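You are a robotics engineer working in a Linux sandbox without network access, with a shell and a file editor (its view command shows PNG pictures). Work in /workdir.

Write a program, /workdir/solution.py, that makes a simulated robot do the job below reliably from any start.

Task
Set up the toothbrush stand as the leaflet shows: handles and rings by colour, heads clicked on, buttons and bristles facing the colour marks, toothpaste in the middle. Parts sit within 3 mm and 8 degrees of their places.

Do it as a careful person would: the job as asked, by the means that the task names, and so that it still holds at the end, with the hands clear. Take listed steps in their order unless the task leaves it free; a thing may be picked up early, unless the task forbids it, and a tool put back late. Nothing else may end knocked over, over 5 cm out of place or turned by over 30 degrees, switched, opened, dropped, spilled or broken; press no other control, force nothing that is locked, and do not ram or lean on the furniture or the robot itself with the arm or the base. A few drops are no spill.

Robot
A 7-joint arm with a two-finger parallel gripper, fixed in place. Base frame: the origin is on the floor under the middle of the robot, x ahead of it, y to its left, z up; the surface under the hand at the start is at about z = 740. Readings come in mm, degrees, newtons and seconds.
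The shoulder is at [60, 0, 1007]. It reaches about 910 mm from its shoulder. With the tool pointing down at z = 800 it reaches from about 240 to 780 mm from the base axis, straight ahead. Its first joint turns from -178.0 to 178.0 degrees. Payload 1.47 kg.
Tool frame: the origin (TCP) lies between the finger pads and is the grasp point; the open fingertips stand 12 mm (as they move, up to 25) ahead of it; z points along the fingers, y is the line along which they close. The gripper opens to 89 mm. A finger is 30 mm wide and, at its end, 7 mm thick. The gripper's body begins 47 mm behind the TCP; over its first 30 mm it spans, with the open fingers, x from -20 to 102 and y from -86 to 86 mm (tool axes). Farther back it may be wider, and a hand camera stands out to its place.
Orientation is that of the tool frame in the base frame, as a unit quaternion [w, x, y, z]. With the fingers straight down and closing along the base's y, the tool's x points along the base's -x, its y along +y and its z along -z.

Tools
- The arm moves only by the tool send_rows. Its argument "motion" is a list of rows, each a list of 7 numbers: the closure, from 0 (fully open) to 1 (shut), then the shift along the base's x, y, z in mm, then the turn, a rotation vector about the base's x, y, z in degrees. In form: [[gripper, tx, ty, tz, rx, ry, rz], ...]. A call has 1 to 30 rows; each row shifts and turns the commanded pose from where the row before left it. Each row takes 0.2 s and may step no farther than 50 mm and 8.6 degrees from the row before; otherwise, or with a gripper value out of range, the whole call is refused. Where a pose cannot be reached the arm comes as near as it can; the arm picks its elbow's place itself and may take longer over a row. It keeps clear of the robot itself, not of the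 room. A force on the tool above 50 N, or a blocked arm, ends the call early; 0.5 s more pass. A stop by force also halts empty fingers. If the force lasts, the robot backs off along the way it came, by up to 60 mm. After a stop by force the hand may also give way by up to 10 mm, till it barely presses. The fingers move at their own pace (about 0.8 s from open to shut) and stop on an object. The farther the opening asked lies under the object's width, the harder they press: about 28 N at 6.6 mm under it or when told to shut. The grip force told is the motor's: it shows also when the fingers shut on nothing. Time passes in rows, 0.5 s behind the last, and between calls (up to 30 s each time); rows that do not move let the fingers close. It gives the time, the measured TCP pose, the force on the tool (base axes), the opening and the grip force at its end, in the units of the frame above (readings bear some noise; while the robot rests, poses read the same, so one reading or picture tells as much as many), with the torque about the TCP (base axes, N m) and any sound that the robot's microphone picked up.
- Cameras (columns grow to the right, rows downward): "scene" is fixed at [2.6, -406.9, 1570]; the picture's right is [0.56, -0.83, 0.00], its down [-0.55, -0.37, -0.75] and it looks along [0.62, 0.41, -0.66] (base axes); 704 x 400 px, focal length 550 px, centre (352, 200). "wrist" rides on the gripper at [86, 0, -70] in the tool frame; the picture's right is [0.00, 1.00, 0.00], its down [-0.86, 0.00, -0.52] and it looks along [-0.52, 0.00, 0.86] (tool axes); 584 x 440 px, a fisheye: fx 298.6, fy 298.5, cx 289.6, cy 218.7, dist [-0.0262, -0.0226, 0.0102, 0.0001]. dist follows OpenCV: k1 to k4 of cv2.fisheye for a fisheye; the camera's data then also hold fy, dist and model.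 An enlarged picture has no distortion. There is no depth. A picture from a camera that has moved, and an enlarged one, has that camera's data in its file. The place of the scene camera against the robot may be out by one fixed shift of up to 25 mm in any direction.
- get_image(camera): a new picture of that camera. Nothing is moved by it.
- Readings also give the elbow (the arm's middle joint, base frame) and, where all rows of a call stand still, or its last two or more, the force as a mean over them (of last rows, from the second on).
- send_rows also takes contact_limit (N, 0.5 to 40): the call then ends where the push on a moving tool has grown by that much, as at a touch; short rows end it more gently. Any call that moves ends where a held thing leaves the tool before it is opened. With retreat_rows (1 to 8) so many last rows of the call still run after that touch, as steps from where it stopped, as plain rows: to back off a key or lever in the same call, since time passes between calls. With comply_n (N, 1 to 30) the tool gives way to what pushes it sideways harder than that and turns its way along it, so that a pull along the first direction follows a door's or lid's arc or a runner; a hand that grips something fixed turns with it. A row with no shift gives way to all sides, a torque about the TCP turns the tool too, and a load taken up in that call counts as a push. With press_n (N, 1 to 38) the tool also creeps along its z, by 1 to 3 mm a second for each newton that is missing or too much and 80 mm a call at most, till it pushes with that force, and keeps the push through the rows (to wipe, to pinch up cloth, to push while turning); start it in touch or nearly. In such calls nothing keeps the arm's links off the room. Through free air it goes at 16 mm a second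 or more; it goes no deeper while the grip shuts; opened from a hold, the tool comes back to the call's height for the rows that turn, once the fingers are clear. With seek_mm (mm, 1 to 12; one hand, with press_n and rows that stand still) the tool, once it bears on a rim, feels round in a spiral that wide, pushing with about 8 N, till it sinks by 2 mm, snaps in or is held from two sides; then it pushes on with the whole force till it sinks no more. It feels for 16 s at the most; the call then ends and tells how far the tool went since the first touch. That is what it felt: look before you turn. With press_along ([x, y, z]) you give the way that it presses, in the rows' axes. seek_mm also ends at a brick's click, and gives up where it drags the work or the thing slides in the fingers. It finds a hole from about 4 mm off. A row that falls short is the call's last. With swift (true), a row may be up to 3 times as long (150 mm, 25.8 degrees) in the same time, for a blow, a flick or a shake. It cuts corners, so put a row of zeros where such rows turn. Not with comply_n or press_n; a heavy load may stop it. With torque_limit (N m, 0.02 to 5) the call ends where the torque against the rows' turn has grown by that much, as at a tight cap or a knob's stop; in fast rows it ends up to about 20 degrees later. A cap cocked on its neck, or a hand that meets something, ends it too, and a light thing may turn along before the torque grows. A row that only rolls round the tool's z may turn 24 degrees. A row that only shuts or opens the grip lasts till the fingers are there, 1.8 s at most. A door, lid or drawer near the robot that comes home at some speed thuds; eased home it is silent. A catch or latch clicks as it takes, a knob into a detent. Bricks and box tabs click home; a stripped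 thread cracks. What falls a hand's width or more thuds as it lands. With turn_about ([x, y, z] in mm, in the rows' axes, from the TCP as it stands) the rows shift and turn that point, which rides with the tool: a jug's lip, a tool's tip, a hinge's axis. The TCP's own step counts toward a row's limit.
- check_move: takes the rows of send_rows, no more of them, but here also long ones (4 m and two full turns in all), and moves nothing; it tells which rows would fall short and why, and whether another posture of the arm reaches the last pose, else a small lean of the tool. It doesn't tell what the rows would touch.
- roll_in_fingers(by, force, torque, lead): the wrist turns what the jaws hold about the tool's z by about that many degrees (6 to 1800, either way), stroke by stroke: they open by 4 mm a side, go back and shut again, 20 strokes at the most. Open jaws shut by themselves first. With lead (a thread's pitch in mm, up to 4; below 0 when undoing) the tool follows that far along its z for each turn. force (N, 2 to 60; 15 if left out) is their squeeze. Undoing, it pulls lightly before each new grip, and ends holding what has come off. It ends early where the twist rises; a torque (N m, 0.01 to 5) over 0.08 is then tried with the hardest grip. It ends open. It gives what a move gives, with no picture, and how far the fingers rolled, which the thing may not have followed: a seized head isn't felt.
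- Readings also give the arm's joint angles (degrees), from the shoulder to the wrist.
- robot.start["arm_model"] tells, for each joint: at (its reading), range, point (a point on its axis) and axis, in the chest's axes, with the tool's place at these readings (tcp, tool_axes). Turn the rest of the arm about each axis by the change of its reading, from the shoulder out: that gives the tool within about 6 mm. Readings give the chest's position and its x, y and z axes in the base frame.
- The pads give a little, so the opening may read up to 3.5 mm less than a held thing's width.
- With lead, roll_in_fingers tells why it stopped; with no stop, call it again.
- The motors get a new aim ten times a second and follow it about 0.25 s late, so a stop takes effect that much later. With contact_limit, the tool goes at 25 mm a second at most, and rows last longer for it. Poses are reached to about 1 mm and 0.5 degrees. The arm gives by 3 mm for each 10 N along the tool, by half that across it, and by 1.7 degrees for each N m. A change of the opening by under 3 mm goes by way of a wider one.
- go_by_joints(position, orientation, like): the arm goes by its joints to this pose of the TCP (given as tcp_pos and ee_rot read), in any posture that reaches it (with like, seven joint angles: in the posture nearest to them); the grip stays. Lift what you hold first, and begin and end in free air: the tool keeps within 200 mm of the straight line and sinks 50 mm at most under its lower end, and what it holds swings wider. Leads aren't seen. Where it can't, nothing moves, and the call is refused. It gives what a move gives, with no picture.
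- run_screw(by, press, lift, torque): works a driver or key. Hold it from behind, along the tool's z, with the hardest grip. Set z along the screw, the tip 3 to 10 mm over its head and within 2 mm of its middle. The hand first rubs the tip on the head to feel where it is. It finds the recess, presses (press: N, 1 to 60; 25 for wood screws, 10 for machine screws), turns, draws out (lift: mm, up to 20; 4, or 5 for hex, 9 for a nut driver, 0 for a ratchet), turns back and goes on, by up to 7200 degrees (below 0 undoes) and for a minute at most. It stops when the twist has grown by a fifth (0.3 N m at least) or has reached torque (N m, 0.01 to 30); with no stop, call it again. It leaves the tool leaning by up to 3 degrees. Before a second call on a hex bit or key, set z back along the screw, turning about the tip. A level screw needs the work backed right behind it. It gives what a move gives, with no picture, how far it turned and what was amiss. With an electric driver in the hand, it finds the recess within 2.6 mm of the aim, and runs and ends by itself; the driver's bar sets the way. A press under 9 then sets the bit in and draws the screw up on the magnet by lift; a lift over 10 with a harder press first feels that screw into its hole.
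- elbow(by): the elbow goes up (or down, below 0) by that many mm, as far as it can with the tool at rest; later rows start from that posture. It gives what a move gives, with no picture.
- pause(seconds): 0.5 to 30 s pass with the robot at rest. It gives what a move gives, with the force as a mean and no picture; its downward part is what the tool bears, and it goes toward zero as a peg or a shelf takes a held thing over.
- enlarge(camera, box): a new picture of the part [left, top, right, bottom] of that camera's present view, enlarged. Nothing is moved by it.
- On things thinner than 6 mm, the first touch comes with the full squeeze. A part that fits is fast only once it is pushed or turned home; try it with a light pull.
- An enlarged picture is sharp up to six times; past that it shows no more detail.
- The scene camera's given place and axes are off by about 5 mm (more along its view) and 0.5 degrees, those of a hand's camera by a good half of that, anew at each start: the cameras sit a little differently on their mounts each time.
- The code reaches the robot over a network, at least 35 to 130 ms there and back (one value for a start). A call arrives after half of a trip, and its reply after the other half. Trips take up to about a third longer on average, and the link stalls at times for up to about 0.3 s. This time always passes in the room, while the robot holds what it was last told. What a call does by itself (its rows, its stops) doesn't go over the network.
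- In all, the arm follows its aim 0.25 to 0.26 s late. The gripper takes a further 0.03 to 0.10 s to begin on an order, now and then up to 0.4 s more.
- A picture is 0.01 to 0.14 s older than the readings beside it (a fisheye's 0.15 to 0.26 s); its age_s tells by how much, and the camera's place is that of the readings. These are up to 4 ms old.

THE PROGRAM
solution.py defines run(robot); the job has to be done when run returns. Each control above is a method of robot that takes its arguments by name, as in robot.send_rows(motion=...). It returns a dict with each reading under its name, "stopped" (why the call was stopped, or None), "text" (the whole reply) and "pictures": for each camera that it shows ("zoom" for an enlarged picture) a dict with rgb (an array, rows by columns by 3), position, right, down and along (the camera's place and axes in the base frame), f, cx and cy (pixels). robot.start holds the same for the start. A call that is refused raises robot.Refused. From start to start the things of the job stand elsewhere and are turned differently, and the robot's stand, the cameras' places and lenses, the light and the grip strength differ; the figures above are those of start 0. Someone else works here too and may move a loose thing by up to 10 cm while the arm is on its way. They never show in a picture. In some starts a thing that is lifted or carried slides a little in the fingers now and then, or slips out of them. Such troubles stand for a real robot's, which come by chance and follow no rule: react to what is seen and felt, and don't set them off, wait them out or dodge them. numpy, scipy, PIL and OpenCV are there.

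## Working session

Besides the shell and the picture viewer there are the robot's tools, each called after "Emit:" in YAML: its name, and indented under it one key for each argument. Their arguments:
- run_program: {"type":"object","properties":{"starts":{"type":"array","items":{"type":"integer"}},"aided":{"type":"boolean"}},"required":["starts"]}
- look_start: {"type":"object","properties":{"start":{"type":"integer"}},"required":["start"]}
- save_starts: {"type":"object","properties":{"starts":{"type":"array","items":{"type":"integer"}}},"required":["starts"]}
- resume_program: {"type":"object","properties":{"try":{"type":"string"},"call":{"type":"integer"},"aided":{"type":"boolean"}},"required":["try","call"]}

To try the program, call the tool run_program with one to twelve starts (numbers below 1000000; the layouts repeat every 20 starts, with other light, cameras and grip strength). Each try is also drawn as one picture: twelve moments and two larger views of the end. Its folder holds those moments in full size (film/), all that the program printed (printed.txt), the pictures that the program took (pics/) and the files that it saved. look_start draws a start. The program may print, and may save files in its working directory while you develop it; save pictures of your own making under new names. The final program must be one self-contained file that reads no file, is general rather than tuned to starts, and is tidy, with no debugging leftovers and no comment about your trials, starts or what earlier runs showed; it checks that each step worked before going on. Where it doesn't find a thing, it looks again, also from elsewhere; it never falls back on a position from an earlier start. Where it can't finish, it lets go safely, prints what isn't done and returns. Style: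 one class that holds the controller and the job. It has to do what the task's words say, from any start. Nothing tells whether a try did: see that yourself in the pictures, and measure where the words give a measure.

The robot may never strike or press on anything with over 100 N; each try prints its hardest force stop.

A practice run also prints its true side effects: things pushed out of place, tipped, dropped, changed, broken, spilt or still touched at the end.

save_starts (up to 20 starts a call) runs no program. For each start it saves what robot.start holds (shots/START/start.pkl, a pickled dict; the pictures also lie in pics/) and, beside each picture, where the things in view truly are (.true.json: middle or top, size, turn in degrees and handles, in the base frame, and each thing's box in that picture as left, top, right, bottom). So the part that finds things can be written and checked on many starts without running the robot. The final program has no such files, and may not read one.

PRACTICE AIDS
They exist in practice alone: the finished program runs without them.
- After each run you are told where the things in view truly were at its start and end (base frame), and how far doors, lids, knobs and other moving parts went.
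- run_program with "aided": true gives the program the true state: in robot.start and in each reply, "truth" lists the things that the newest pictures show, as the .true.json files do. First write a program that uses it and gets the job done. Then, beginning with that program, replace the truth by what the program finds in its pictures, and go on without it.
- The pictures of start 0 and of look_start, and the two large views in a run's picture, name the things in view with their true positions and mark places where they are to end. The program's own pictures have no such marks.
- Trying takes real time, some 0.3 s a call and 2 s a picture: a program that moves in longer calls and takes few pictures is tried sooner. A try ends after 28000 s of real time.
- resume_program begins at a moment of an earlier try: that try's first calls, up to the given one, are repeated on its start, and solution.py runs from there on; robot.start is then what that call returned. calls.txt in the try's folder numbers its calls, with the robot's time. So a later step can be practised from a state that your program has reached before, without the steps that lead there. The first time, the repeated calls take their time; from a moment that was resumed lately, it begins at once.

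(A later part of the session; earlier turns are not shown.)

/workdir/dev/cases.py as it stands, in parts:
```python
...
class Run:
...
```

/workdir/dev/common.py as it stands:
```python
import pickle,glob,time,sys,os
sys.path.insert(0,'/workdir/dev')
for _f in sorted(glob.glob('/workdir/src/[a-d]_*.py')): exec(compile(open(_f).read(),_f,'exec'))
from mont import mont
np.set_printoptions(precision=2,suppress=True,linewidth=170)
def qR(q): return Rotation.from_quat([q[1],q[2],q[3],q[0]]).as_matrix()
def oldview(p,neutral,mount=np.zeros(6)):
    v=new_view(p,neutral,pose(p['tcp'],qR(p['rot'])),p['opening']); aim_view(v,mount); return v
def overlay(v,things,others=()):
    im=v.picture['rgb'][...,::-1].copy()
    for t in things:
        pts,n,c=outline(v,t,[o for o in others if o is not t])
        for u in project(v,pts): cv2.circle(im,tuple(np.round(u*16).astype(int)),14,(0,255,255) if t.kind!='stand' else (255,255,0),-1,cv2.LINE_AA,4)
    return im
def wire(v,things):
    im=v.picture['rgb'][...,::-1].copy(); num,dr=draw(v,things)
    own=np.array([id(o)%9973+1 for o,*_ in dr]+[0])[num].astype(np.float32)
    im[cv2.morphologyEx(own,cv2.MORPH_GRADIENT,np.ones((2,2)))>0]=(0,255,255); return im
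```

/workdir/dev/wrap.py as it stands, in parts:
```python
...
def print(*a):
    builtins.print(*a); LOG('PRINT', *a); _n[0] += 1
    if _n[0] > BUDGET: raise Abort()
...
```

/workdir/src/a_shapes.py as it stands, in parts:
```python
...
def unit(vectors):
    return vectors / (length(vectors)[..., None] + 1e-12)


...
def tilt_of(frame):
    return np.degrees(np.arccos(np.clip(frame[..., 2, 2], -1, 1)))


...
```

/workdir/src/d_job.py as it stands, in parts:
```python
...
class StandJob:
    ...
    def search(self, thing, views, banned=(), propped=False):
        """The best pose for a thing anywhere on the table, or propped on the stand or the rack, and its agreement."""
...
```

View /workdir/view/a.png

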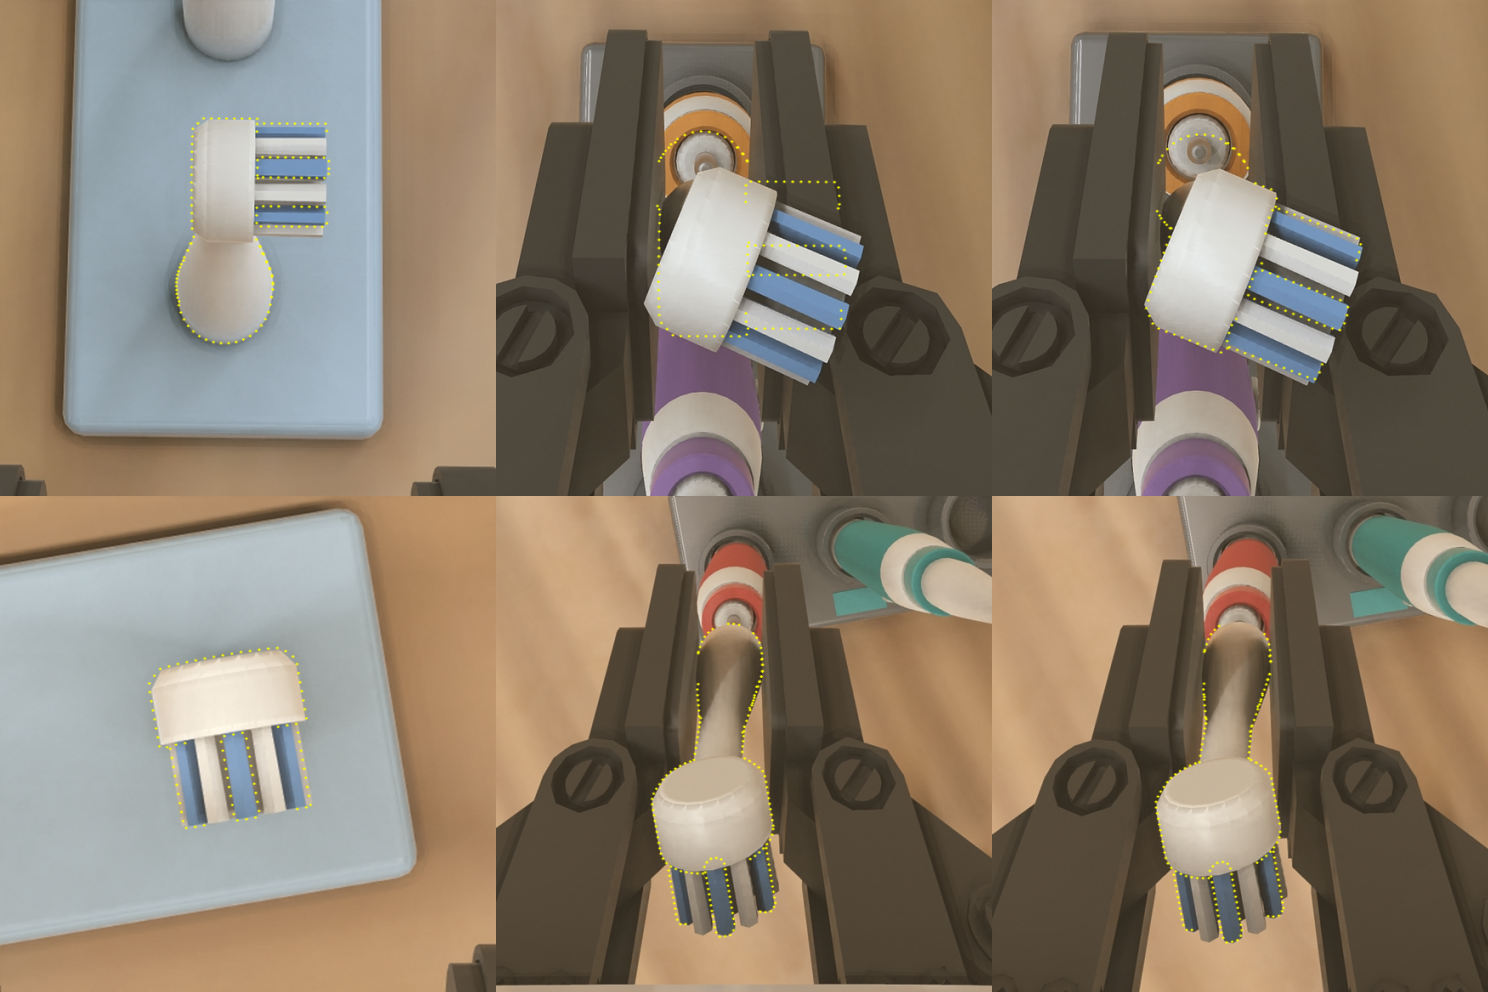

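```bash
cd /workdir && sed -n '/^H212/,/^M216/p' runs/016_start4/log.txt | sed 's/stopped in row \([0-9]*\):.*heard/STOP\1 heard/; s/stopped in row \([0-9]*\):.*/STOP\1/' | cut -c1-170 | tail -9;  sed -n '/^H240/,/^M24[4-9]/p' runs/015_start4/log.txt | sed 's/stopped in row \([0-9]*\):.*heard/STOP\1 heard/; s/stopped in row \([0-9]*\):.*/STOP\1/' | cut -c1-170 | tail -8; sed -n '/^H197/,/^M201/p' runs/016_start4/log.txt | sed 's/stopped in row \([0-9]*\):.*heard/STOP\1 heard/; s/stopped in row \([0-9]*\):.*/STOP\1/' | cut -c1-170 | tail -7; grep -h -A1 'head on handle' runs/01[56]*/log.txt | grep -v respin | awk '/^M/{gsub(/[\[\]]/," "); m=$16} /^FIT/{printf "%s ", m}'; sed -n '/^M155/,/^H157/p' runs/016_start13/log.txt | cut -c1-130
```

```text
   .553 send_rows2 t980 r1159  [529.2, -16.3, 966.6] F [0.8, 0.0, -0.4] op 14.2 q [  1  -4 -14 127  34  56 -94] 
   .554 send_rows2 t981 r1161  [530.0, -15.8, 966.2] F [0.1, -0.7, 0.0] op 14.2 q [  1  -4 -14 126  34  56 -93] 
   .555 send_rows19 t984 r1165 4 [530.5, -16.1, 954.1] F [0.4, 0.3, -1.1] op 14.2 q [  1  -3 -14 128  35  54 -95] STOP9
   .556 send_rows22 t988 r1175 17 [533.5, -17.4, 940.7] F [-0.1, -0.8, -0.6] op 13.0 q [  1  -2 -14 128  37  52 -97] STOP19 heard: snap
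   .557 send_rows1 t989 r1177  [533.8, -17.4, 941.2] F [0.7, -0.6, 0.9] op 32.0 q [  1  -2 -14 128  37  52 -97] 
   .558 send_rows11 t992 r1178  [513.9, -55.3, 1014.9] F [0.9, -0.2, 0.1] op 32.0 q [ -2  -8 -16 123  30  64 -94] 
   .559 send_rows9 t994 r1180  [483.3, -188.5, 1059.2] F [-0.4, -0.3, -0.4] op 32.0 q [ -21   15  -30   96   50  107 -129] 
   .560 elbow0 t995 r1181  [483.4, -188.5, 1059.1] F [0.1, 0.2, 0.3] op 32.0 q [ -21   15  -30   96   50  107 -129] 
M216 red handle on stand P132 f1349 ok q 0.90 0.65 moved [ 0.5 -0.6  0. ] [-0.1 -0.2 -0.1] faced err [-0.2 -1.4 -0.3] yaw -1 tilt 0/0
   .513 send_rows2 t946 r1480  [530.9, -13.5, 964.3] F [-0.1, 0.5, -0.8] op 13.8 q [ -5  -7  -2 129  20  49 -68] 
   .514 send_rows15 t948 r1486 4 [531.2, -13.5, 951.0] F [0.3, 0.3, -1.4] op 13.8 q [ -5  -6  -2 130  21  47 -69] STOP10
   .515 send_rows21 t952 r1500 17 [532.4, -13.2, 940.0] F [0.1, -0.6, -0.1] op 13.4 q [ -5  -5  -2 131  22  45 -70] STOP18 heard: snap
   .516 send_rows1 t953 r1503  [531.1, -13.6, 939.7] F [-0.8, 0.1, 0.7] op 24.9 q [ -5  -5  -2 131  22  45 -70] 
   .517 send_rows11 t956 r1506  [512.6, -34.0, 1019.5] F [-0.4, -0.3, 0.0] op 24.9 q [ -7 -12  -4 125  18  59 -67] 
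   .518 send_rows13 t960 r1508  [483.5, -188.3, 1055.7] F [-0.5, -0.4, 0.7] op 24.9 q [ -27   15  -24   96   49  106 -128] 
   .519 elbow0 t960 r1509  [483.5, -188.3, 1055.8] F [-0.6, -0.2, -0.1] op 24.9 q [ -27   15  -24   96   49  106 -128] 
M246 red handle on stand P136 f1335 ok q 0.89 0.61 moved [-0.9  0.9  0. ] [0.  0.  0.1] faced err [ 1.   1.  -2.2] yaw -1 tilt 0/0
   .518 send_rows13 t928 r1090  [489.5, -119.2, 984.8] F [-0.3, 1.1, -0.7] op 32.9 q [  7  -4 -18 118 -10  68   0] 
   .519 elbow0 t929 r1090  [489.5, -119.0, 984.8] F [-0.4, -0.1, 0.5] op 32.9 q [  7  -4 -18 118 -10  68   0] 
   .520 send_rows12 t932 r1092  [512.1, -153.0, 999.1] F [-0.5, -0.2, -0.1] op 32.9 q [ -8  13 -24  97  27  89 -71] 
   .521 elbow0 t933 r1093  [512.3, -152.8, 999.6] F [0.3, -0.4, 0.5] op 32.9 q [ -8  13 -24  97  27  90 -71] 
   .522 send_rows13 t936 r1095  [542.8, -208.1, 1058.3] F [-0.2, 0.1, -0.2] op 32.9 q [ -30   26  -19   80   53  108 -124] 
   .523 elbow0 t937 r1095  [542.9, -208.0, 1058.2] F [0.3, -0.4, 0.4] op 32.9 q [ -30   26  -19   80   53  108 -124] 
M201 teal handle on stand P126 f1336 ok q 0.87 0.69 moved [-1.4  0.   0. ] [ 0.1 -0.   0.1] faced err [ 0.1 -0.2 -0.2] yaw -1 tilt 0/0
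-0.2 0.7 -0.4 -0.1 0.1 0.3 0.4 -0.3 0.7 -0.7 0.1 -0.2 0.1 0.1 0. 0.2 0.6 0.1 0.4 0.3 -0. -0.1 -0.3 0.2 0.5 0.7 0.3 2.4 2.4 -0.2 -0.4 0.1 0.2 0.4 0.2 0. -0.1 0.5 0. 0.4 0.2 0. -0.1 -0.2 0.2 -0.2 0. 0.1 0.3 0.3 0.2 0.1 -1.2 0. 0.5 0.1 0.6 0.3 -0.3 0.3 -0.3 0. 0.1 -0.8 -0.3 -0.4 0.5 -0.4 -0.3 -0.3 -0. 0.4 0.3 0.1 0.6 0.1 0. 0.1 M155 head on rack P89 f1595 ok q 0.80 0.38 moved [ 0.1 -0.2 -0. ] [0.1 0.  0.1] faced err [ 0.2 -0.7 -0.3] yaw 0 tilt 0/0
   .378 send_rows1 t740 r844  [589.4, -193.4, 843.3] F [0.2, 0.2, 0.1] op 32.4 q [-27  21  17 119 -71  43 116] 
   .379 send_rows16 t744 r846 5 [605.3, -243.4, 782.4] F [-1.1, -0.1, 0.3] op 32.4 q [-28  33  12 112 -79  38 120] 
   .380 send_rows2 t745 r847  [605.5, -242.2, 781.2] F [-0.5, 0.8, -0.1] op 32.4 q [-27  33  12 112 -80  38 121] 
   .381 send_rows1 t746 r848  [605.5, -242.2, 781.2] F [-0.5, 0.5, 0.4] op 14.4 q [-27  33  12 112 -80  38 121] 
   .382 send_rows6 t748 r850  [605.0, -241.9, 813.5] F [-0.1, 0.1, -0.5] op 14.4 q [-28  29  13 113 -75  39 116] 
   .383 send_rows14 t760 r871  [556.1, -134.9, 908.7] F [0.3, 0.3, -0.1] op 13.2 q [-29  10  20 118 -26  52  30] 
   .384 elbow0 t761 r872  [555.8, -135.0, 908.5] F [-0.3, -0.3, 0.2] op 13.2 q [-29  10  20 118 -26  52  30] 
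   .385 send_rows11 t763 r876  [621.1, -16.4, 951.4] F [0.1, -0.3, 0.3] op 13.2 q [-37  19  36 101   1  60 -31] 
   .386 elbow0 t764 r877  [620.9, -16.6, 951.3] F [-0.7, -0.3, -0.7] op 13.2 q [-37  19  36 101   1  60 -31] 
   .387 send_rows15 t768 r882  [721.4, 115.5, 976.0] F [0.8, 0.4, -0.1] op 13.2 q [-34  42  47  80  11  57 -79] 
   .388 elbow0 t769 r884  [721.5, 115.6, 976.2] F [-0.9, 0.8, 0.4] op 13.2 q [-22  36  29  79  26  60 -87] 
H157 head ['0.00', '0.00', '0.00', '0.00', '0.00'] was err [ 0.5  3.4 -2.3] yaw 23 tilt 0/6 now err [ 0.5  3.4 -2.3] yaw 23 tilt 0
```

```bash
cd /workdir && cat > dev/t8.py <<'EOF'
# head grips: geometry, openings and spin changes
exec(open('/workdir/dev/cases.py').read())
import re
for d in sys.argv[1:]:
    R=Run(d); L=open(R.d+'/log.txt').read().split('\n'); i=0
    while i<len(L):
        m=re.match(r'H(\d+) head',L[i])
        if not m: i+=1; continue
        k=i
        while not L[k].startswith('M'): k-=1
        ops0=[float(x) for l in L[k:i] for x in re.findall(r'op ([\d.]+)',l) if float(x)<20]
        e=i
        while e<len(L) and not L[e].startswith(('M','PRINT','END')): e+=1
        seg=L[i:e]; ops=[float(x) for l in seg for x in re.findall(r'op ([\d.]+)',l) if float(x)<20]
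        c=R.C[int(m.group(1))]; g=np.linalg.inv(c['tool'])@c['things'][c['thing']]['pose']; f=-g[:3,1]
        y=re.findall(r'yaw (-?\d+) tilt \d+/(\d+)',L[i])[0]
        cl=[n for n,l in enumerate(seg) if '] F' in l and re.search(r' (17|28) \[',l)]; side=''
        if cl:
            P=lambda l: np.array(eval(re.search(r'\[[^\]]*\]',l).group(0)))
            dd=P(seg[cl[-1]])-P(seg[cl[0]-1]); side='click dx %+.1f dy %+.1f dz %.1f'%(dd@unit(c['tool'][:3,2]*[1,1,0]),dd@c['tool'][:3,1],dd[2])
        aft=[l for l in L[e:e+40] if re.match(r'M\d+ head',l)][:1]
        sp=re.findall(r'\[([^\]]*)\]',aft[0])[1].split()[2] if aft else '?'
        if ops0 and ops: print(d[4:],m.group(1),'lean %.0f az %4.0f'%(180-tilt_of(np.linalg.inv(g)),np.degrees(np.arctan2(f[1],f[0]/np.cos(np.radians(180-tilt_of(np.linalg.inv(g))))))),'op',ops0[0],ops0[-1],ops[-2] if len(ops)>1 else '',ops[-1],'inhand',*y,'after',sp,side)
        i=e
EOF
timeout 500 python dev/t8.py 015_start{4,6,7,8,9,10} 016_start{11,12,13,15,4} | sort -k4,4n -k6,6n
```

```text
start10 217 lean 20 az -150 op 14.2 14.2 14.2 13.7 inhand -0 1 after 4.6 click dx +1.6 dy -1.5 dz -9.8
start7 213 lean 20 az -150 op 13.1 13.1 13.1 13.7 inhand -8 1 after 5. click dx -0.1 dy -3.0 dz -10.9
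start6 202 lean 20 az -130 op 14.5 14.5 14.5 14.5 inhand 0 0 after 0.2 click dx +3.4 dy +1.4 dz -10.0
start6 177 lean 20 az -120 op 13.9 13.5 13.7 14.0 inhand 0 2 after -0.7 click dx +1.8 dy +1.9 dz -10.3
start7 141 lean 20 az -120 op 13.8 13.8 13.7 13.7 inhand -0 2 after -5.7 click dx +0.8 dy +0.2 dz -10.6
start7 165 lean 20 az -120 op 13.4 13.4 13.4 13.4 inhand 1 2 after -5.1 click dx +0.6 dy -0.3 dz -10.7
start10 179 lean 20 az -110 op 13.7 13.7 13.7 13.7 inhand -0 1 after 0.8 click dx +0.1 dy +1.1 dz -10.6
start10 198 lean 20 az -110 op 13.4 13.4 13.4 13.4 inhand -0 0 after 1.1 click dx +3.2 dy -0.1 dz -10.2
start6 139 lean 20 az -110 op 13.7 13.7 13.7 13.7 inhand -1 1 after -0.8 click dx +0.0 dy +1.1 dz -10.2
start6 158 lean 20 az -110 op 13.3 13.3 13.3 13.3 inhand -3 1 after -0.3 click dx +3.5 dy +1.1 dz -10.0
start7 194 lean 20 az -110 op 13.1 13.1 13.1 13.1 inhand -3 1 after 0.3 click dx +2.6 dy -1.5 dz -10.7
start9 151 lean 20 az  -60 op 14.0 14.0 13.7 13.7 inhand -1 1 after 3.5 click dx +1.3 dy -2.1 dz -9.4
start9 175 lean 20 az  -60 op 14.0 14.0 14.0 13.3 inhand -1 1 after 1.3 click dx +0.9 dy -1.9 dz -10.5
start11 164 lean 20 az   20 op 13.3 13.3 13.3 13.3 inhand 2 0 after -2.1 click dx +2.6 dy +1.5 dz -12.8
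start11 211 lean 20 az   20 op 13.8 13.8 13.8 13.3 inhand 1 0 after -8.8 click dx +0.4 dy +0.5 dz -12.8
start13 231 lean 20 az   20 op 13.7 13.0 13.0 13.0 inhand 1 0 after 0.6 click dx +2.4 dy +0.3 dz -10.0
start13 259 lean 20 az   20 op 13.8 13.8 13.8 13.1 inhand 2 1 after -0.1 click dx +2.5 dy -0.3 dz -9.7
start9 140 lean 20 az   80 op 13.9 13.9 13.9 13.9 inhand -0 0 after 0.1 
start9 164 lean 20 az   80 op 13.9 13.9 13.9 13.9 inhand -2 1 after 0.9 
start9 194 lean 20 az   80 op 14.0 14.0 14.0 14.0 inhand -1 1 after 1.4 click dx -0.4 dy +3.1 dz -10.3
start9 207 lean 20 az   90 op 14.5 14.5 14.5 14.5 inhand -3 1 after 1.9 click dx -2.4 dy +2.1 dz -10.4
start4 144 lean 20 az  100 op 14.2 14.2 13.2 13.2 inhand 1 0 after -10.9 click dx +0.4 dy +0.6 dz -11.9
start4 196 lean 20 az  110 op 13.8 13.8 13.0 13.0 inhand 1 0 after -0.7 click dx +2.9 dy +0.5 dz -11.0
start4 215 lean 20 az  110 op 13.6 13.6 13.6 13.6 inhand 1 1 after -1.3 click dx +3.5 dy +0.5 dz -10.2
start8 138 lean 20 az  110 op 13.8 13.8 13.2 13.2 inhand 1 0 after -0.5 click dx +2.0 dy -0.1 dz -9.8
start8 157 lean 20 az  110 op 13.7 13.7 13.7 13.7 inhand 1 1 after 0.8 click dx +2.1 dy -1.7 dz -9.4
start8 176 lean 20 az  110 op 13.6 13.6 13.6 13.1 inhand 1 1 after 0.2 click dx +0.9 dy -1.6 dz -10.2
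start8 195 lean 20 az  120 op 13.5 13.5 13.5 13.5 inhand -7 1 after 0.1 click dx +2.5 dy -1.7 dz -9.8
start4 234 lean 20 az  160 op 13.8 13.8 13.8 13.4 inhand -4 0 after -0.3 click dx +1.0 dy +0.8 dz -11.0
start11 237 lean 20 az  170 op 14.1 14.1 14.1 14.1 inhand 0 0 after 3. 
start12 251 lean 30 az -170 op 14.2 14.2 14.2 14.2 inhand 1 1 after -0.9 click dx -0.4 dy -3.1 dz -10.8
start11 277 lean 30 az   50 op 14.5 14.5 14.5 14.5 inhand -1 0 after -1.5 click dx +0.9 dy +2.5 dz -12.8
start12 196 lean 30 az   60 op 13.6 13.6 13.6 13.6 inhand 5 1 after -0.9 
start4 178 lean 30 az   60 op 13.1 13.1 13.1 13.8 inhand 8 0 after -0.2 click dx +1.1 dy -0.4 dz -10.6
start15 155 lean 30 az  110 op 13.0 13.0 13.0 13.0 inhand 2 1 after 0. click dx +1.2 dy -0.7 dz -9.7
start4 208 lean 30 az  170 op 14.2 14.2 14.2 13.0 inhand -0 1 after 12.1 click dx +0.3 dy +3.3 dz -13.4
start12 221 lean 40 az -170 op 13.8 13.2 13.2 13.2 inhand 13 1 after 0.1 click dx -0.0 dy -0.3 dz -10.5
start12 236 lean 40 az -160 op 13.5 13.5 13.5 13.5 inhand 1 1 after -0.2 click dx +0.1 dy -0.7 dz -10.4
start12 206 lean 40 az -150 op 13.6 13.6 13.6 13.6 inhand -4 1 after 0.1 click dx +1.0 dy -2.5 dz -10.2
start13 224 lean 40 az -150 op 13.5 13.4 13.4 13.4 inhand -6 1 after -0.8 
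start10 166 lean 40 az -130 op 14.4 14.4 14.4 14.4 inhand 1 0 after -0.3 click dx +1.2 dy -1.6 dz -9.8
start11 152 lean 40 az -120 op 13.3 13.3 13.3 13.3 inhand 8 3 after -0.8 
start11 185 lean 40 az -120 op 13.5 13.5 13.1 13.1 inhand 11 0 after -1.3 
start11 204 lean 40 az -120 op 13.6 13.6 13.6 13.6 inhand 5 1 after -0.7 
start4 193 lean 40 az   70 op 13.7 13.2 13.2 13.2 inhand -2 1 after -0.3 click dx +0.6 dy -0.4 dz -10.6
start13 157 lean 40 az   90 op 14.4 13.2 13.2 13.2 inhand 23 6 after -0.1 click dx +0.7 dy -0.0 dz -10.1
start15 170 lean 40 az  120 op 13.5 13.5 13.5 13.5 inhand -8 1 after -0.3 click dx +3.1 dy +1.9 dz -9.8
start15 200 lean 40 az  140 op 13.9 13.9 13.9 13.9 inhand 6 1 after 0.4 click dx +1.4 dy +2.0 dz -10.3
start15 185 lean 40 az  150 op 13.6 13.6 13.6 13.6 inhand 7 0 after 1. click dx +0.8 dy +1.6 dz -10.4
start11 268 lean 60 az  -87 op 11.4 11.4 11.4 11.4 inhand 2 0 after -1.6 
```

```bash
cd /workdir && sed -e "s/H(\\\\d+) head/H(\\\\d+) \\\\w+ handle/; s/M\\\\d+ head/M\\\\d+ \\\\w+ handle/; s/float(x)<20/float(x)<29/g" dev/t8.py > dev/t9.py && timeout 500 python dev/t9.py 015_start{4,6,7,8,9,10} 016_start{11,12,13,14,15,4} | sort -k6,6n | awk '{printf "L%s a%s op%s/%s s%s | ", $4,$6,$8,$11,$13; if (NR%5==0) print ""}'
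```

```text
L18 a-170 op23.8/23.8 s-0 | L18 a-170 op24.1/24.1 s1 | L18 a-160 op24.7/24.7 s1 | L30 a-160 op25.2/25.2 s-1 | L18 a-150 op25.2/25.2 s1 | 
L45 a-150 op25.3/25.3 s-0 | L18 a-150 op24.9/24.9 s1 | L30 a-140 op25.3/25.3 s0 | L18 a-130 op24.3/24.3 s1 | L18 a-130 op24.5/24.5 s0 | 
L28 a-128 op23.5/23.5 s9 | L60 a-122 op25.1/25.1 s-2 | L18 a-120 op23.5/23.5 s-2 | L30 a-120 op23.5/23.5 s1 | L18 a-120 op23.9/23.9 s-0 | 
L18 a-120 op23.8/23.8 s-0 | L30 a-110 op23.3/23.3 s2 | L18 a-110 op23.4/23.4 s1 | L18 a-110 op23.5/23.5 s-0 | L75 a-107 op24.0/24.0 s6 | 
L90 a-107 op25.2/25.2 s-3 | L75 a-100 op25.4/25.4 s-1 | L18 a-100 op23.4/23.4 s-0 | L18 a-100 op23.6/23.6 s-2 | L30 a-100 op23.5/23.5 s0 | 
L18 a-90 op24.0/24.0 s-7 | L18 a-90 op24.1/24.1 s-1 | L18 a-70 op23.4/23.4 s-1 | L18 a-70 op23.7/23.7 s0 | L18 a-70 op23.4/23.4 s1 | 
L18 a-70 op23.6/23.6 s-0 | L18 a-70 op23.5/23.5 s0 | L18 a-70 op23.8/23.8 s-1 | L18 a-60 op23.7/23.7 s-1 | L18 a-60 op23.7/23.7 s0 | 
L18 a-50 op23.8/23.8 s-1 | L45 a-20 op23.1/22.3 s7 | L18 a-10 op23.0/23.0 s0 | L75 a20 op25.6/25.6 s-57 | L18 a70 op23.3/23.3 s-0 | 
L18 a70 op23.7/23.7 s-0 | L18 a80 op24.0/24.0 s1 | L18 a90 op23.9/23.9 s-1 | L30 a130 op23.9/23.9 s-0 | L18 a130 op24.0/24.0 s1 | 
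L18 a130 op24.0/24.0 s1 | L18 a150 op23.5/11.3 s-1 | L18 a150 op23.5/23.5 s-0 | L18 a150 op23.4/23.4 s-0 | L18 a160 op23.2/23.2 s1 | 
L18 a160 op23.4/23.4 s1 | L18 a160 op23.0/23.0 s0 | L18 a170 op22.2/22.2 s-1 | L30 a170 op22.4/22.4 s-1 | L18 a170 op22.8/22.8 s2 | 
L45 a180 op23.5/23.5 s-0 | L30 a180 op23.9/23.9 s-0 | 
```

```bash
cd /workdir; ls; ls dev src; wc -l src/*.py; cat dev/build.sh; cat dev/ed.py
```

```text
dev
pics
runs
shots
solution.py
src
src_015
start0
view
dev:
ba0.py
build.sh
cases.py
col.py
common.py
e0.npy
ed.py
ev.py
h.py
lib0.py
m20.sh
mock.py
mont.py
rect.py
t1.py
t2.py
t3.py
t4.py
t5.py
t6.py
t7.py
t8.py
t9.py
wrap.py

src:
a_shapes.py
b_vision.py
c_plans.py
d_job.py
  365 src/a_shapes.py
  357 src/b_vision.py
  135 src/c_plans.py
  831 src/d_job.py
 1688 total
cd /workdir; cat src/[a-d]_*.py > solution.py; [ "$1" = final ] || cat dev/wrap.py >> solution.py; python -m py_compile solution.py; rm -rf __pycache__
A='/workdir/src/a_shapes.py'; B='/workdir/src/b_vision.py'; C='/workdir/src/c_plans.py'; D='/workdir/src/d_job.py'; W='/workdir/dev/wrap.py'
def sub(f,a,b,n=1):
    s=open(f).read(); assert s.count(a)>=1,(f,a); open(f,'w').write(s.replace(a,b) if n==0 else s.replace(a,b,n))
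def span(f,a,z,b):
    s=open(f).read(); i=s.index(a); k=s.index(z,i+1); open(f,'w').write(s[:i]+b+s[k:])
```

```bash
cd /workdir; cat src/a_shapes.py
```

```text
"""Sets up the toothbrush stand: handles, rings, heads, then the toothpaste.

Every thing is a known shape whose pose is found with the wrist camera: first by
a search over colours, then by fitting its outline to enlarged pictures. Grasps
and paths are chosen with a model of the arm and the hand. Lengths are in mm,
angles in degrees, and poses are 4 x 4 matrices in the base frame.
"""
from functools import lru_cache
from types import SimpleNamespace

import cv2
import numpy as np
from scipy.optimize import linear_sum_assignment
from scipy.spatial import ConvexHull
from scipy.spatial.transform import Rotation

# --------------------------------------------------------------------------- poses

UP = np.array([0.0, 0.0, 1.0])


def pose(position=(0, 0, 0), rotation=np.eye(3)):
    """One pose, or a stack of them."""
    position, rotation = np.asarray(position, float), np.asarray(rotation, float)
    result = np.zeros(np.broadcast_shapes(position.shape[:-1], rotation.shape[:-2]) + (4, 4))
    result[..., :3, :3], result[..., :3, 3], result[..., 3, 3] = rotation, position, 1
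    return result


def turn(vector):
    """The rotation matrix of a rotation vector, or of each in a list."""
    return Rotation.from_rotvec(np.asarray(vector, float), degrees=True).as_matrix()


def spin(angle):
    return turn(np.multiply.outer(angle, UP))


def turn_between(first, second):
    """The rotation vector that takes the first pose's axes to the second's."""
    change = second[..., :3, :3] @ np.swapaxes(first[..., :3, :3], -1, -2)
    return Rotation.from_matrix(change).as_rotvec(degrees=True)


def shifted(start, by):
    return pose(start[..., :3, 3] + by, start[..., :3, :3])


def between(first, second, fractions):
    """Poses on the straight line from the first to the second."""
    fractions = np.asarray(fractions, float)[:, None]
    return pose(first[:3, 3] + fractions * (second[:3, 3] - first[:3, 3]),
                turn(fractions * turn_between(first, second)) @ first[:3, :3])


def carried(frame, points):
    """Points given in a frame, or in each of a stack of frames, in base coordinates."""
    return points @ np.swapaxes(frame[..., :3, :3], -1, -2) + frame[..., None, :3, 3]


def length(vectors):
    return np.sqrt(np.sum(np.square(vectors), axis=-1))


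def unit(vectors):
    return vectors / (length(vectors)[..., None] + 1e-12)


def bearing(vectors):
    return np.degrees(np.arctan2(vectors[..., 1], vectors[..., 0]))


def wrapped(angle):
    return (angle + 180) % 360 - 180


def tilt_of(frame):
    return np.degrees(np.arccos(np.clip(frame[..., 2, 2], -1, 1)))


def leaning(azimuth, lean):
    """Tool axes with the fingers leaning from straight down toward an azimuth, camera on top."""
    return spin(azimuth) @ turn(np.multiply.outer(lean, [0, -1, 0])) @ np.diag([1.0, -1.0, -1.0])


# --------------------------------------------------------------------------- the kit
# A thing's origin is the middle of its foot, z is up, and its front (marks, button,
# bristles) is toward -y. It is drawn from convex pieces, and kept clear of as solids.

COLOURS = ("red", "teal", "purple", "orange")
SOCKETS = (-127.4, -65.7, 65.7, 127.4)
PEGS = (-69.0, -23.0, 23.0, 69.0)
STAND_TOP, SOCKET_FLOOR, SOCKET_RIM, RACK_TOP = 22.0, 22.0, 52.0, 10.0
SHOULDER, NECK_TOP, SHAFT_TOP = 140.0, 149.4, 167.4
BUTTON_Z, BRUSH_Z = 91.8, 64.7
LEAFLET_LEAN = 26.8


def circle(radius, z, corners=32, angles=None):
    angles = np.radians(np.arange(corners) * 360 / corners if angles is None else angles)
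    return np.c_[radius * np.cos(angles), radius * np.sin(angles), np.full(len(angles), z)]


def turned(*profile, corners=32):
    """The corners of a turned piece, from (z, radius) pairs."""
    return np.concatenate([circle(radius, z, corners) for z, radius in profile])


def block(xs, ys, zs):
    return np.array([(x, y, z) for x in xs for y in ys for z in zs], float)


def facing_front(points, x, z):
    """Lays a turned piece down so that it points to the front, with its axis at x and z."""
    return np.c_[points[:, 0] + x, -points[:, 2], points[:, 1] + z]


def piece(colour, corners, weight=1.0, sharp=True):
    """The weight is its say in the search; only sharp outlines are fitted."""
    return SimpleNamespace(colour=colour, corners=corners, weight=weight, sharp=sharp)


def column(colour, *profile, **options):
    return [piece(colour, turned(low, high), **options) for low, high in zip(profile, profile[1:])]


def handle_shape(colour):
    button = facing_front(turned((13.0, 5.5), (14.1, 4.8), (14.8, 2.9), (15.1, 0.5), corners=24), 0, 0)
    pieces = [piece("pale", turned((0, 12), (1.5, 13.5), (35, 13.5)), 0.3, False)]
    pieces += column(colour, (35, 13.5), (50, 13.5), (65, 13.5), (80, 13.5), (100, 13.5), (125, 12.5))
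    pieces += [piece("white", button * [1, 1, 1.55] + [0, 0, BUTTON_Z], 2),
               piece("white", turned((125, 12.45), (139, 10.8), (SHOULDER, 9.8))),
               piece("white", turned((SHOULDER, 5.5), (148.4, 5.5), (NECK_TOP, 4.5))),
               piece("steel", turned((NECK_TOP, 2), (166, 2), (SHAFT_TOP, 1.1)), 0, False)]
    return pieces, [(0, 0, 13.5, 0, 125), (0, 0, 12, 125, SHOULDER), (0, 0, 5.5, SHOULDER, NECK_TOP),
                    (0, 0, 2.5, NECK_TOP, SHAFT_TOP)], []


def ring_shape(colour):
    section = ((0, 7.2), (0, 9.4), (0.6, 10), (8.4, 10), (9, 9.4), (9, 7.2), (8.3, 6.5), (0.7, 6.5))
    pieces = [piece(colour, np.concatenate([circle(r, z, angles=start + np.array([0, 7.5, 15]))
                                            for z, r in section]))
              for start in range(0, 360, 15)]
    return pieces, [(0, 0, 10, 0, 9)], []


def head_shape(_):
    pieces = [piece("white", turned((0, 6.7), (0.5, 7.2), (10, 7.2)))]
    pieces += column("white", (10, 7.2), (25, 5.4), (40, 3.6), (58, 3.15))
    pieces += [piece("white", facing_front(turned((-3.5, 5.7), (-2.4, 6.75), (3.4, 6.75)), 0, BRUSH_Z)),
               piece("tufts", facing_front(turned((3.4, 4.4), (10.8, 4.4)), 0, BRUSH_Z), 0, False)]
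    tuft = turned((3.4, 1.1), (10.8, 1.1), corners=6)
    for number, (x, z, _) in enumerate(circle(5.3, 0, 12)):
        colour, weight = ("bristle", 3) if number % 2 else ("tufts", 0)
        pieces.append(piece(colour, facing_front(tuft, x, BRUSH_Z + z), weight, weight > 0))
    return pieces, [(0, 0, 7.2, 0, 22), (0, 0, 5.5, 22, 40), (0, 0, 3.6, 40, 58), (0, -3.5, 9, 57.5, 72)], []


def paste_shape(_):
    pieces = [piece("pale", turned((0, 16.5), (1.5, 18), (31, 18)), 0.3, False)]
    pieces += column("green", (31, 18.05), (46, 18.05), weight=2)
    pieces += column("white", (46, 18), (68, 18), (90, 18), (112, 18))
    pieces += [piece("green", turned((112, 17.5), (128, 17.5), (138, 14.6), (140, 13), (142, 6)), 2)]
    return pieces, [(0, 0, 18, 0, 142)], []


MARKS = np.array([block((x - 14, x + 14), (-39, -26), (STAND_TOP + 0.4, STAND_TOP + 0.6)) for x in SOCKETS])


def stand_shape(mark_colours):
    base = ((-160, 160), (-45, 45), (0, STAND_TOP))
    sockets = [(x, 0, 18.5, STAND_TOP, SOCKET_RIM) for x in SOCKETS] + [(0, 0, 23, STAND_TOP, 46)]
    pieces = [piece("dark", block((x, x + 40), *base[1:]), 1, False) for x in range(-160, 160, 40)]
    pieces += [piece("dark", turned((low, r), (high, r)) + [x, y, 0], 0.3, False) for x, y, r, low, high in sockets]
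    pieces += [piece(colour, corners, 12) for corners, colour in zip(MARKS, mark_colours)]
    return pieces, sockets, [(np.eye(3), base)]


def rack_shape(_):
    base = ((-90, 90), (-25, 25), (0, RACK_TOP))
    pieces = [piece("blue", block((x, x + 30), *base[1:])) for x in range(-90, 90, 30)]
    return pieces, [(x, 0, 2, RACK_TOP, 22) for x in PEGS], [(np.eye(3), base)]


def leaflet_shape(_):
    """The strip of bare table in front of it belongs to its look."""
    lean = turn([-LEAFLET_LEAN, 0, 0])
    pieces = [piece("paper", block((x, x + 70), (0, 3), (z, z + 59.4)) @ lean.T, 1, False)
              for x in range(-210, 210, 70) for z in np.arange(5) * 59.4]
    pieces += [piece("wood", block((x, x + 70), (-12, -2), (0, 0.1)), 15, False) for x in range(-210, 210, 70)]
    return pieces, [], [(lean, ((-230, 230), (-6, 60), (0, 300))), (np.eye(3), ((-230, 230), (-6, 193), (0, 5)))]


SHAPES = dict(handle=handle_shape, ring=ring_shape, head=head_shape, paste=paste_shape,
              stand=stand_shape, rack=rack_shape, leaflet=leaflet_shape)
# The diameter where a part is gripped and on which it lies, and its height.
WIDTH = dict(handle=27.0, ring=20.0, head=14.4, paste=36.0)
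HEIGHT = dict(handle=SHAFT_TOP, ring=9.0, head=72.0, paste=142.0)
FRONTED = ("handle", "head")


def surface_probes(pieces, count=260):
    """Points spread over the outside of the pieces, with their normals and colours."""
    random = np.random.default_rng(0)
    hulls = [ConvexHull(part.corners) for part in pieces]
    total = sum(hull.area * part.weight for part, hull in zip(pieces, hulls))
    points, normals, colours = [], [], []
    for part, hull in zip(pieces, hulls):
        faces = part.corners[hull.simplices]
        areas = length(np.cross(faces[:, 1] - faces[:, 0], faces[:, 2] - faces[:, 0]))
        draws = int(8 * count * hull.area * part.weight / total)
        chosen = random.choice(len(faces), draws, p=areas / areas.sum())
        spots = np.einsum("nk,nkd->nd", random.dirichlet(np.ones(3), draws), faces[chosen])
        outward = hull.equations[chosen, :3]
        bare = np.ones(draws, bool)
        for other in hulls:
            bare &= ((spots + 0.1 * outward) @ other.equations[:, :3].T + other.equations[:, 3]).max(axis=1) > 0
        points += list(spots[bare])
        normals += list(outward[bare])
        colours += [part.colour] * int(bare.sum())
    kept = random.permutation(len(points))[:count]
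    return np.array(points)[kept], np.array(normals)[kept], np.array(colours)[kept]


@lru_cache(maxsize=None)
def shape_of(kind, colour=None):
    """Cylinders are (x, y, radius, low, high); boxes are (axes, ranges along them)."""
    pieces, cylinders, boxes = SHAPES[kind](colour)
    points, normals, colours = surface_probes(pieces)
    corners = np.concatenate([part.corners for part in pieces])
    middle = (corners.min(axis=0) + corners.max(axis=0)) / 2
    skin = [circle(radius, z, 6) + [x, y, 0] for x, y, radius, low, high in cylinders
            for z in np.linspace(low, high, int((high - low) / 14) + 2)]
    return SimpleNamespace(pieces=pieces, cylinders=cylinders, boxes=boxes, corners=corners, middle=middle,
                           reach=length(corners - middle).max() + 60 * (kind == "leaflet"),
                           skin=np.concatenate(skin or [corners]), points=points, normals=normals, colours=colours)


def new_thing(kind, colour=None):
    """A thing sits at a seat in its host's frame, or on the table. A lost thing's pose is only a guess."""
    name = f"{colour} {kind}" if colour in COLOURS else kind
    return SimpleNamespace(kind=kind, colour=colour, name=name, shape=shape_of(kind, colour),
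                           pose=None, host=None, seat=None, lost=True, faced=False)


def rests_on(thing, base):
    return thing.host is not None and (thing.host is base or rests_on(thing.host, base))


def middle_of(thing):
    return carried(thing.pose, thing.shape.middle[None])[0]


def distance_to(thing, points):
    """Distances from points to a thing's cylinders, and to its boxes."""
    local = (points - thing.pose[:3, 3]) @ thing.pose[:3, :3]
    round_parts, flat_parts = np.full((2,) + points.shape[:-1], np.inf)
    for x, y, radius, low, high in thing.shape.cylinders:
        across = np.hypot(local[..., 0] - x, local[..., 1] - y) - radius
        along = np.maximum(low - local[..., 2], local[..., 2] - high)
        gap = np.hypot(np.maximum(across, 0), np.maximum(along, 0)) + np.minimum(np.maximum(across, along), 0)
        round_parts = np.minimum(round_parts, gap)
    for axes, ranges in thing.shape.boxes:
        low, high = np.transpose(ranges)
        outside = np.maximum(low - local @ axes, local @ axes - high)
        flat_parts = np.minimum(flat_parts, length(np.maximum(outside, 0)) + np.minimum(outside.max(axis=-1), 0))
    return round_parts, flat_parts


# --------------------------------------------------------------------------- the hand and the arm

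FULL_OPENING = 89.0
FINGER_HALF_WIDTH = 15.0
WRIST_BACK = 247.0
CAMERA_PLACE = np.array([86.0, 0.0, -70.0])
CAMERA_AXES = np.array([[0, 1, 0], [-0.856, 0, -0.517], [-0.517, 0, 0.856]])


def finger_joints(opening):
    """The linkage of one finger as (y, z) in the tool frame: tip, inner joint, outer joint, knuckle."""
    swing = np.arcsin((opening / 2 - 9) / 55)
    outer = np.array([opening / 2 + 26, 55 * np.cos(swing) - 91])
    knuckle = np.array([35 + 51 * np.sin(swing + 0.43), 51 * np.cos(swing + 0.43) - 91])
    return outer + [-26, 61], outer + [-15, 15], outer, knuckle


def hand_pieces(opening):
    """The hand as the wrist camera sees it."""
    tip, inner, outer, knuckle = finger_joints(opening)
    finger = [block((-16, 16), tip[0] + np.array([0.5, 7.5]), tip[1] + np.array([-40, 0])),
              block((-9, 9), tip[0] + np.array([7.5, 14.5]), tip[1] + np.array([-45, -8]))]
    for first, second, half_width in ((inner, outer, 9), (outer, knuckle, 7), (inner, (20, -76), 14)):
        finger.append(np.concatenate([circle(7.5, x, 8)[:, [2, 0, 1]] + [0, *joint]
                                      for x in (-half_width, half_width) for joint in (first, second)]))
    body = [block((-21, 25), (y, y + 26), (-60, -46)) for y in range(-52, 52, 26)]
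    return [corners * [1, side, 1] for corners in finger for side in (1, -1)] + body


def hand_balls(opening):
    """The hand as rows of (x, y, z, radius), and how many of them, at the front, are finger plates."""
    tip, inner, outer, knuckle = finger_joints(opening)
    plate = [(x, tip[0] + y, tip[1] - z, 0) for x in (-15, -5, 5, 15) for y in (0, 7.5) for z in (0, 13, 26, 40)]
    links = [(x, tip[0] + 10.5, tip[1] - z, 4) for x in (-5, 5) for z in (12, 22, 32, 42)]
    for first, second, xs in ((inner, outer, (-2, 2)), (outer, knuckle, (0,)), (knuckle, (35, -91), (0,)),
                              (inner, (20, -76), (-7, 7))):
        links += [(x, y, z, 7.5) for x in xs for y, z in np.linspace(first, second, 5)]
    fingers = [(x, side * y, z, r) for x, y, z, r in plate + links for side in (1, -1)]
    body = [(x, y, -57, 10) for x in (-14, 0, 14) for y in np.linspace(-41, 41, 7)]
    body += [(0, y * (51 - r), z, r) for z, r in ((-73, 28), (-90, 31), (-110, 34), (-135, 38)) for y in (-1, 0, 1)]
    body += [(0, 0, -165, 42), (0, -45, -166, 14), (0, 45, -166, 14)]
    body += [(-46, y, z, 13) for y in (-8, 8) for z in (-90, -101, -112)]
    body += [(91, 0, -83, 22)] + [(x, 0, z, 9) for x, z in np.linspace((42, -118), (74, -97), 4)]
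    return np.array(fingers + body, float), 2 * len(plate)


def arm_chain(start):
    model, chest = start["arm_model"], pose(start["chest position"], np.transpose(start["chest axes"]))
    return SimpleNamespace(at=np.array(model["at"]), limits=np.array(model["range"]),
                           points=carried(chest, np.array(model["point"])),
                           axes=unit(np.array(model["axis"]) @ chest[:3, :3].T),
                           tool=chest @ pose(model["tcp"], np.transpose(model["tool_axes"])))


def forward(chain, joints):
    """For a stack of postures: the tool's poses, and a point on and the direction of each joint's axis."""
    moved, points, axes = np.broadcast_to(np.eye(4), (len(joints), 4, 4)), [], []
    for point, axis, angle in zip(chain.points, chain.axes, (joints - chain.at).T):
        points.append(moved[:, :3, :3] @ point + moved[:, :3, 3])
        axes.append(moved[:, :3, :3] @ axis)
        rotation = turn(np.outer(angle, axis))
        moved = moved @ pose(point - rotation @ point, rotation)
    return moved @ chain.tool, np.stack(points, axis=1), np.stack(axes, axis=1)


def inverse(chain, targets):
    """Elbow-up postures for a stack of tool poses, and whether each is reached with room to spare."""
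    heading = bearing(targets[:, :3, 3] - WRIST_BACK * targets[:, :3, 2] - chain.points[0])
    joints = np.tile([0.0, 20, 0, 100, 0, 50, 0], (len(targets), 1))
    joints[:, 0] = heading
    joints[:, 6] = wrapped(heading - bearing(-targets[:, :3, 1]) + 90)
    low, high = chain.limits.T + [[8], [-8]]
    low[3] = 38
    for step in range(24):
        tools, points, axes = forward(chain, joints)
        error = np.c_[targets[:, :3, 3] - tools[:, :3, 3], 300 * np.radians(turn_between(tools, targets))]
        jacobian = np.concatenate([np.cross(axes, tools[:, None, :3, 3] - points), 300 * axes], axis=2)
        pull = np.zeros_like(joints)
        pull[:, 2] = -0.5 * np.radians(joints[:, 2]) * (step < 17)
        rest = error - np.einsum("njk,nj->nk", jacobian, pull)
        gram = np.swapaxes(jacobian, 1, 2) @ jacobian + 100 * np.eye(6)
        change = np.degrees(pull + (jacobian @ np.linalg.solve(gram, rest[..., None]))[..., 0])
        joints = np.clip(joints + change / np.maximum(1, np.abs(change).max(axis=1, keepdims=True) / 20), low, high)
    return joints, length(error) < 1


def arm_balls(chain, joints):
    """The wrist and the forearm as balls: their middles for each posture, and their radii."""
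    tools, points, axes = forward(chain, joints)
    wrist, elbow = points[:, 5], points[:, 3]
    middles = [tools[:, :3, 3] - back * tools[:, :3, 2] for back in (195, 235, 260)]
    middles += [wrist + side * axes[:, 5] for side in (-35, 35)]
    middles += [wrist - back * axes[:, 4] for back in (50, 110, 170, 230, 290)] + [elbow]
    return np.stack(middles, axis=1), np.array([46, 48, 48, 50, 50, 66, 60, 56, 56, 60, 85.0])
```

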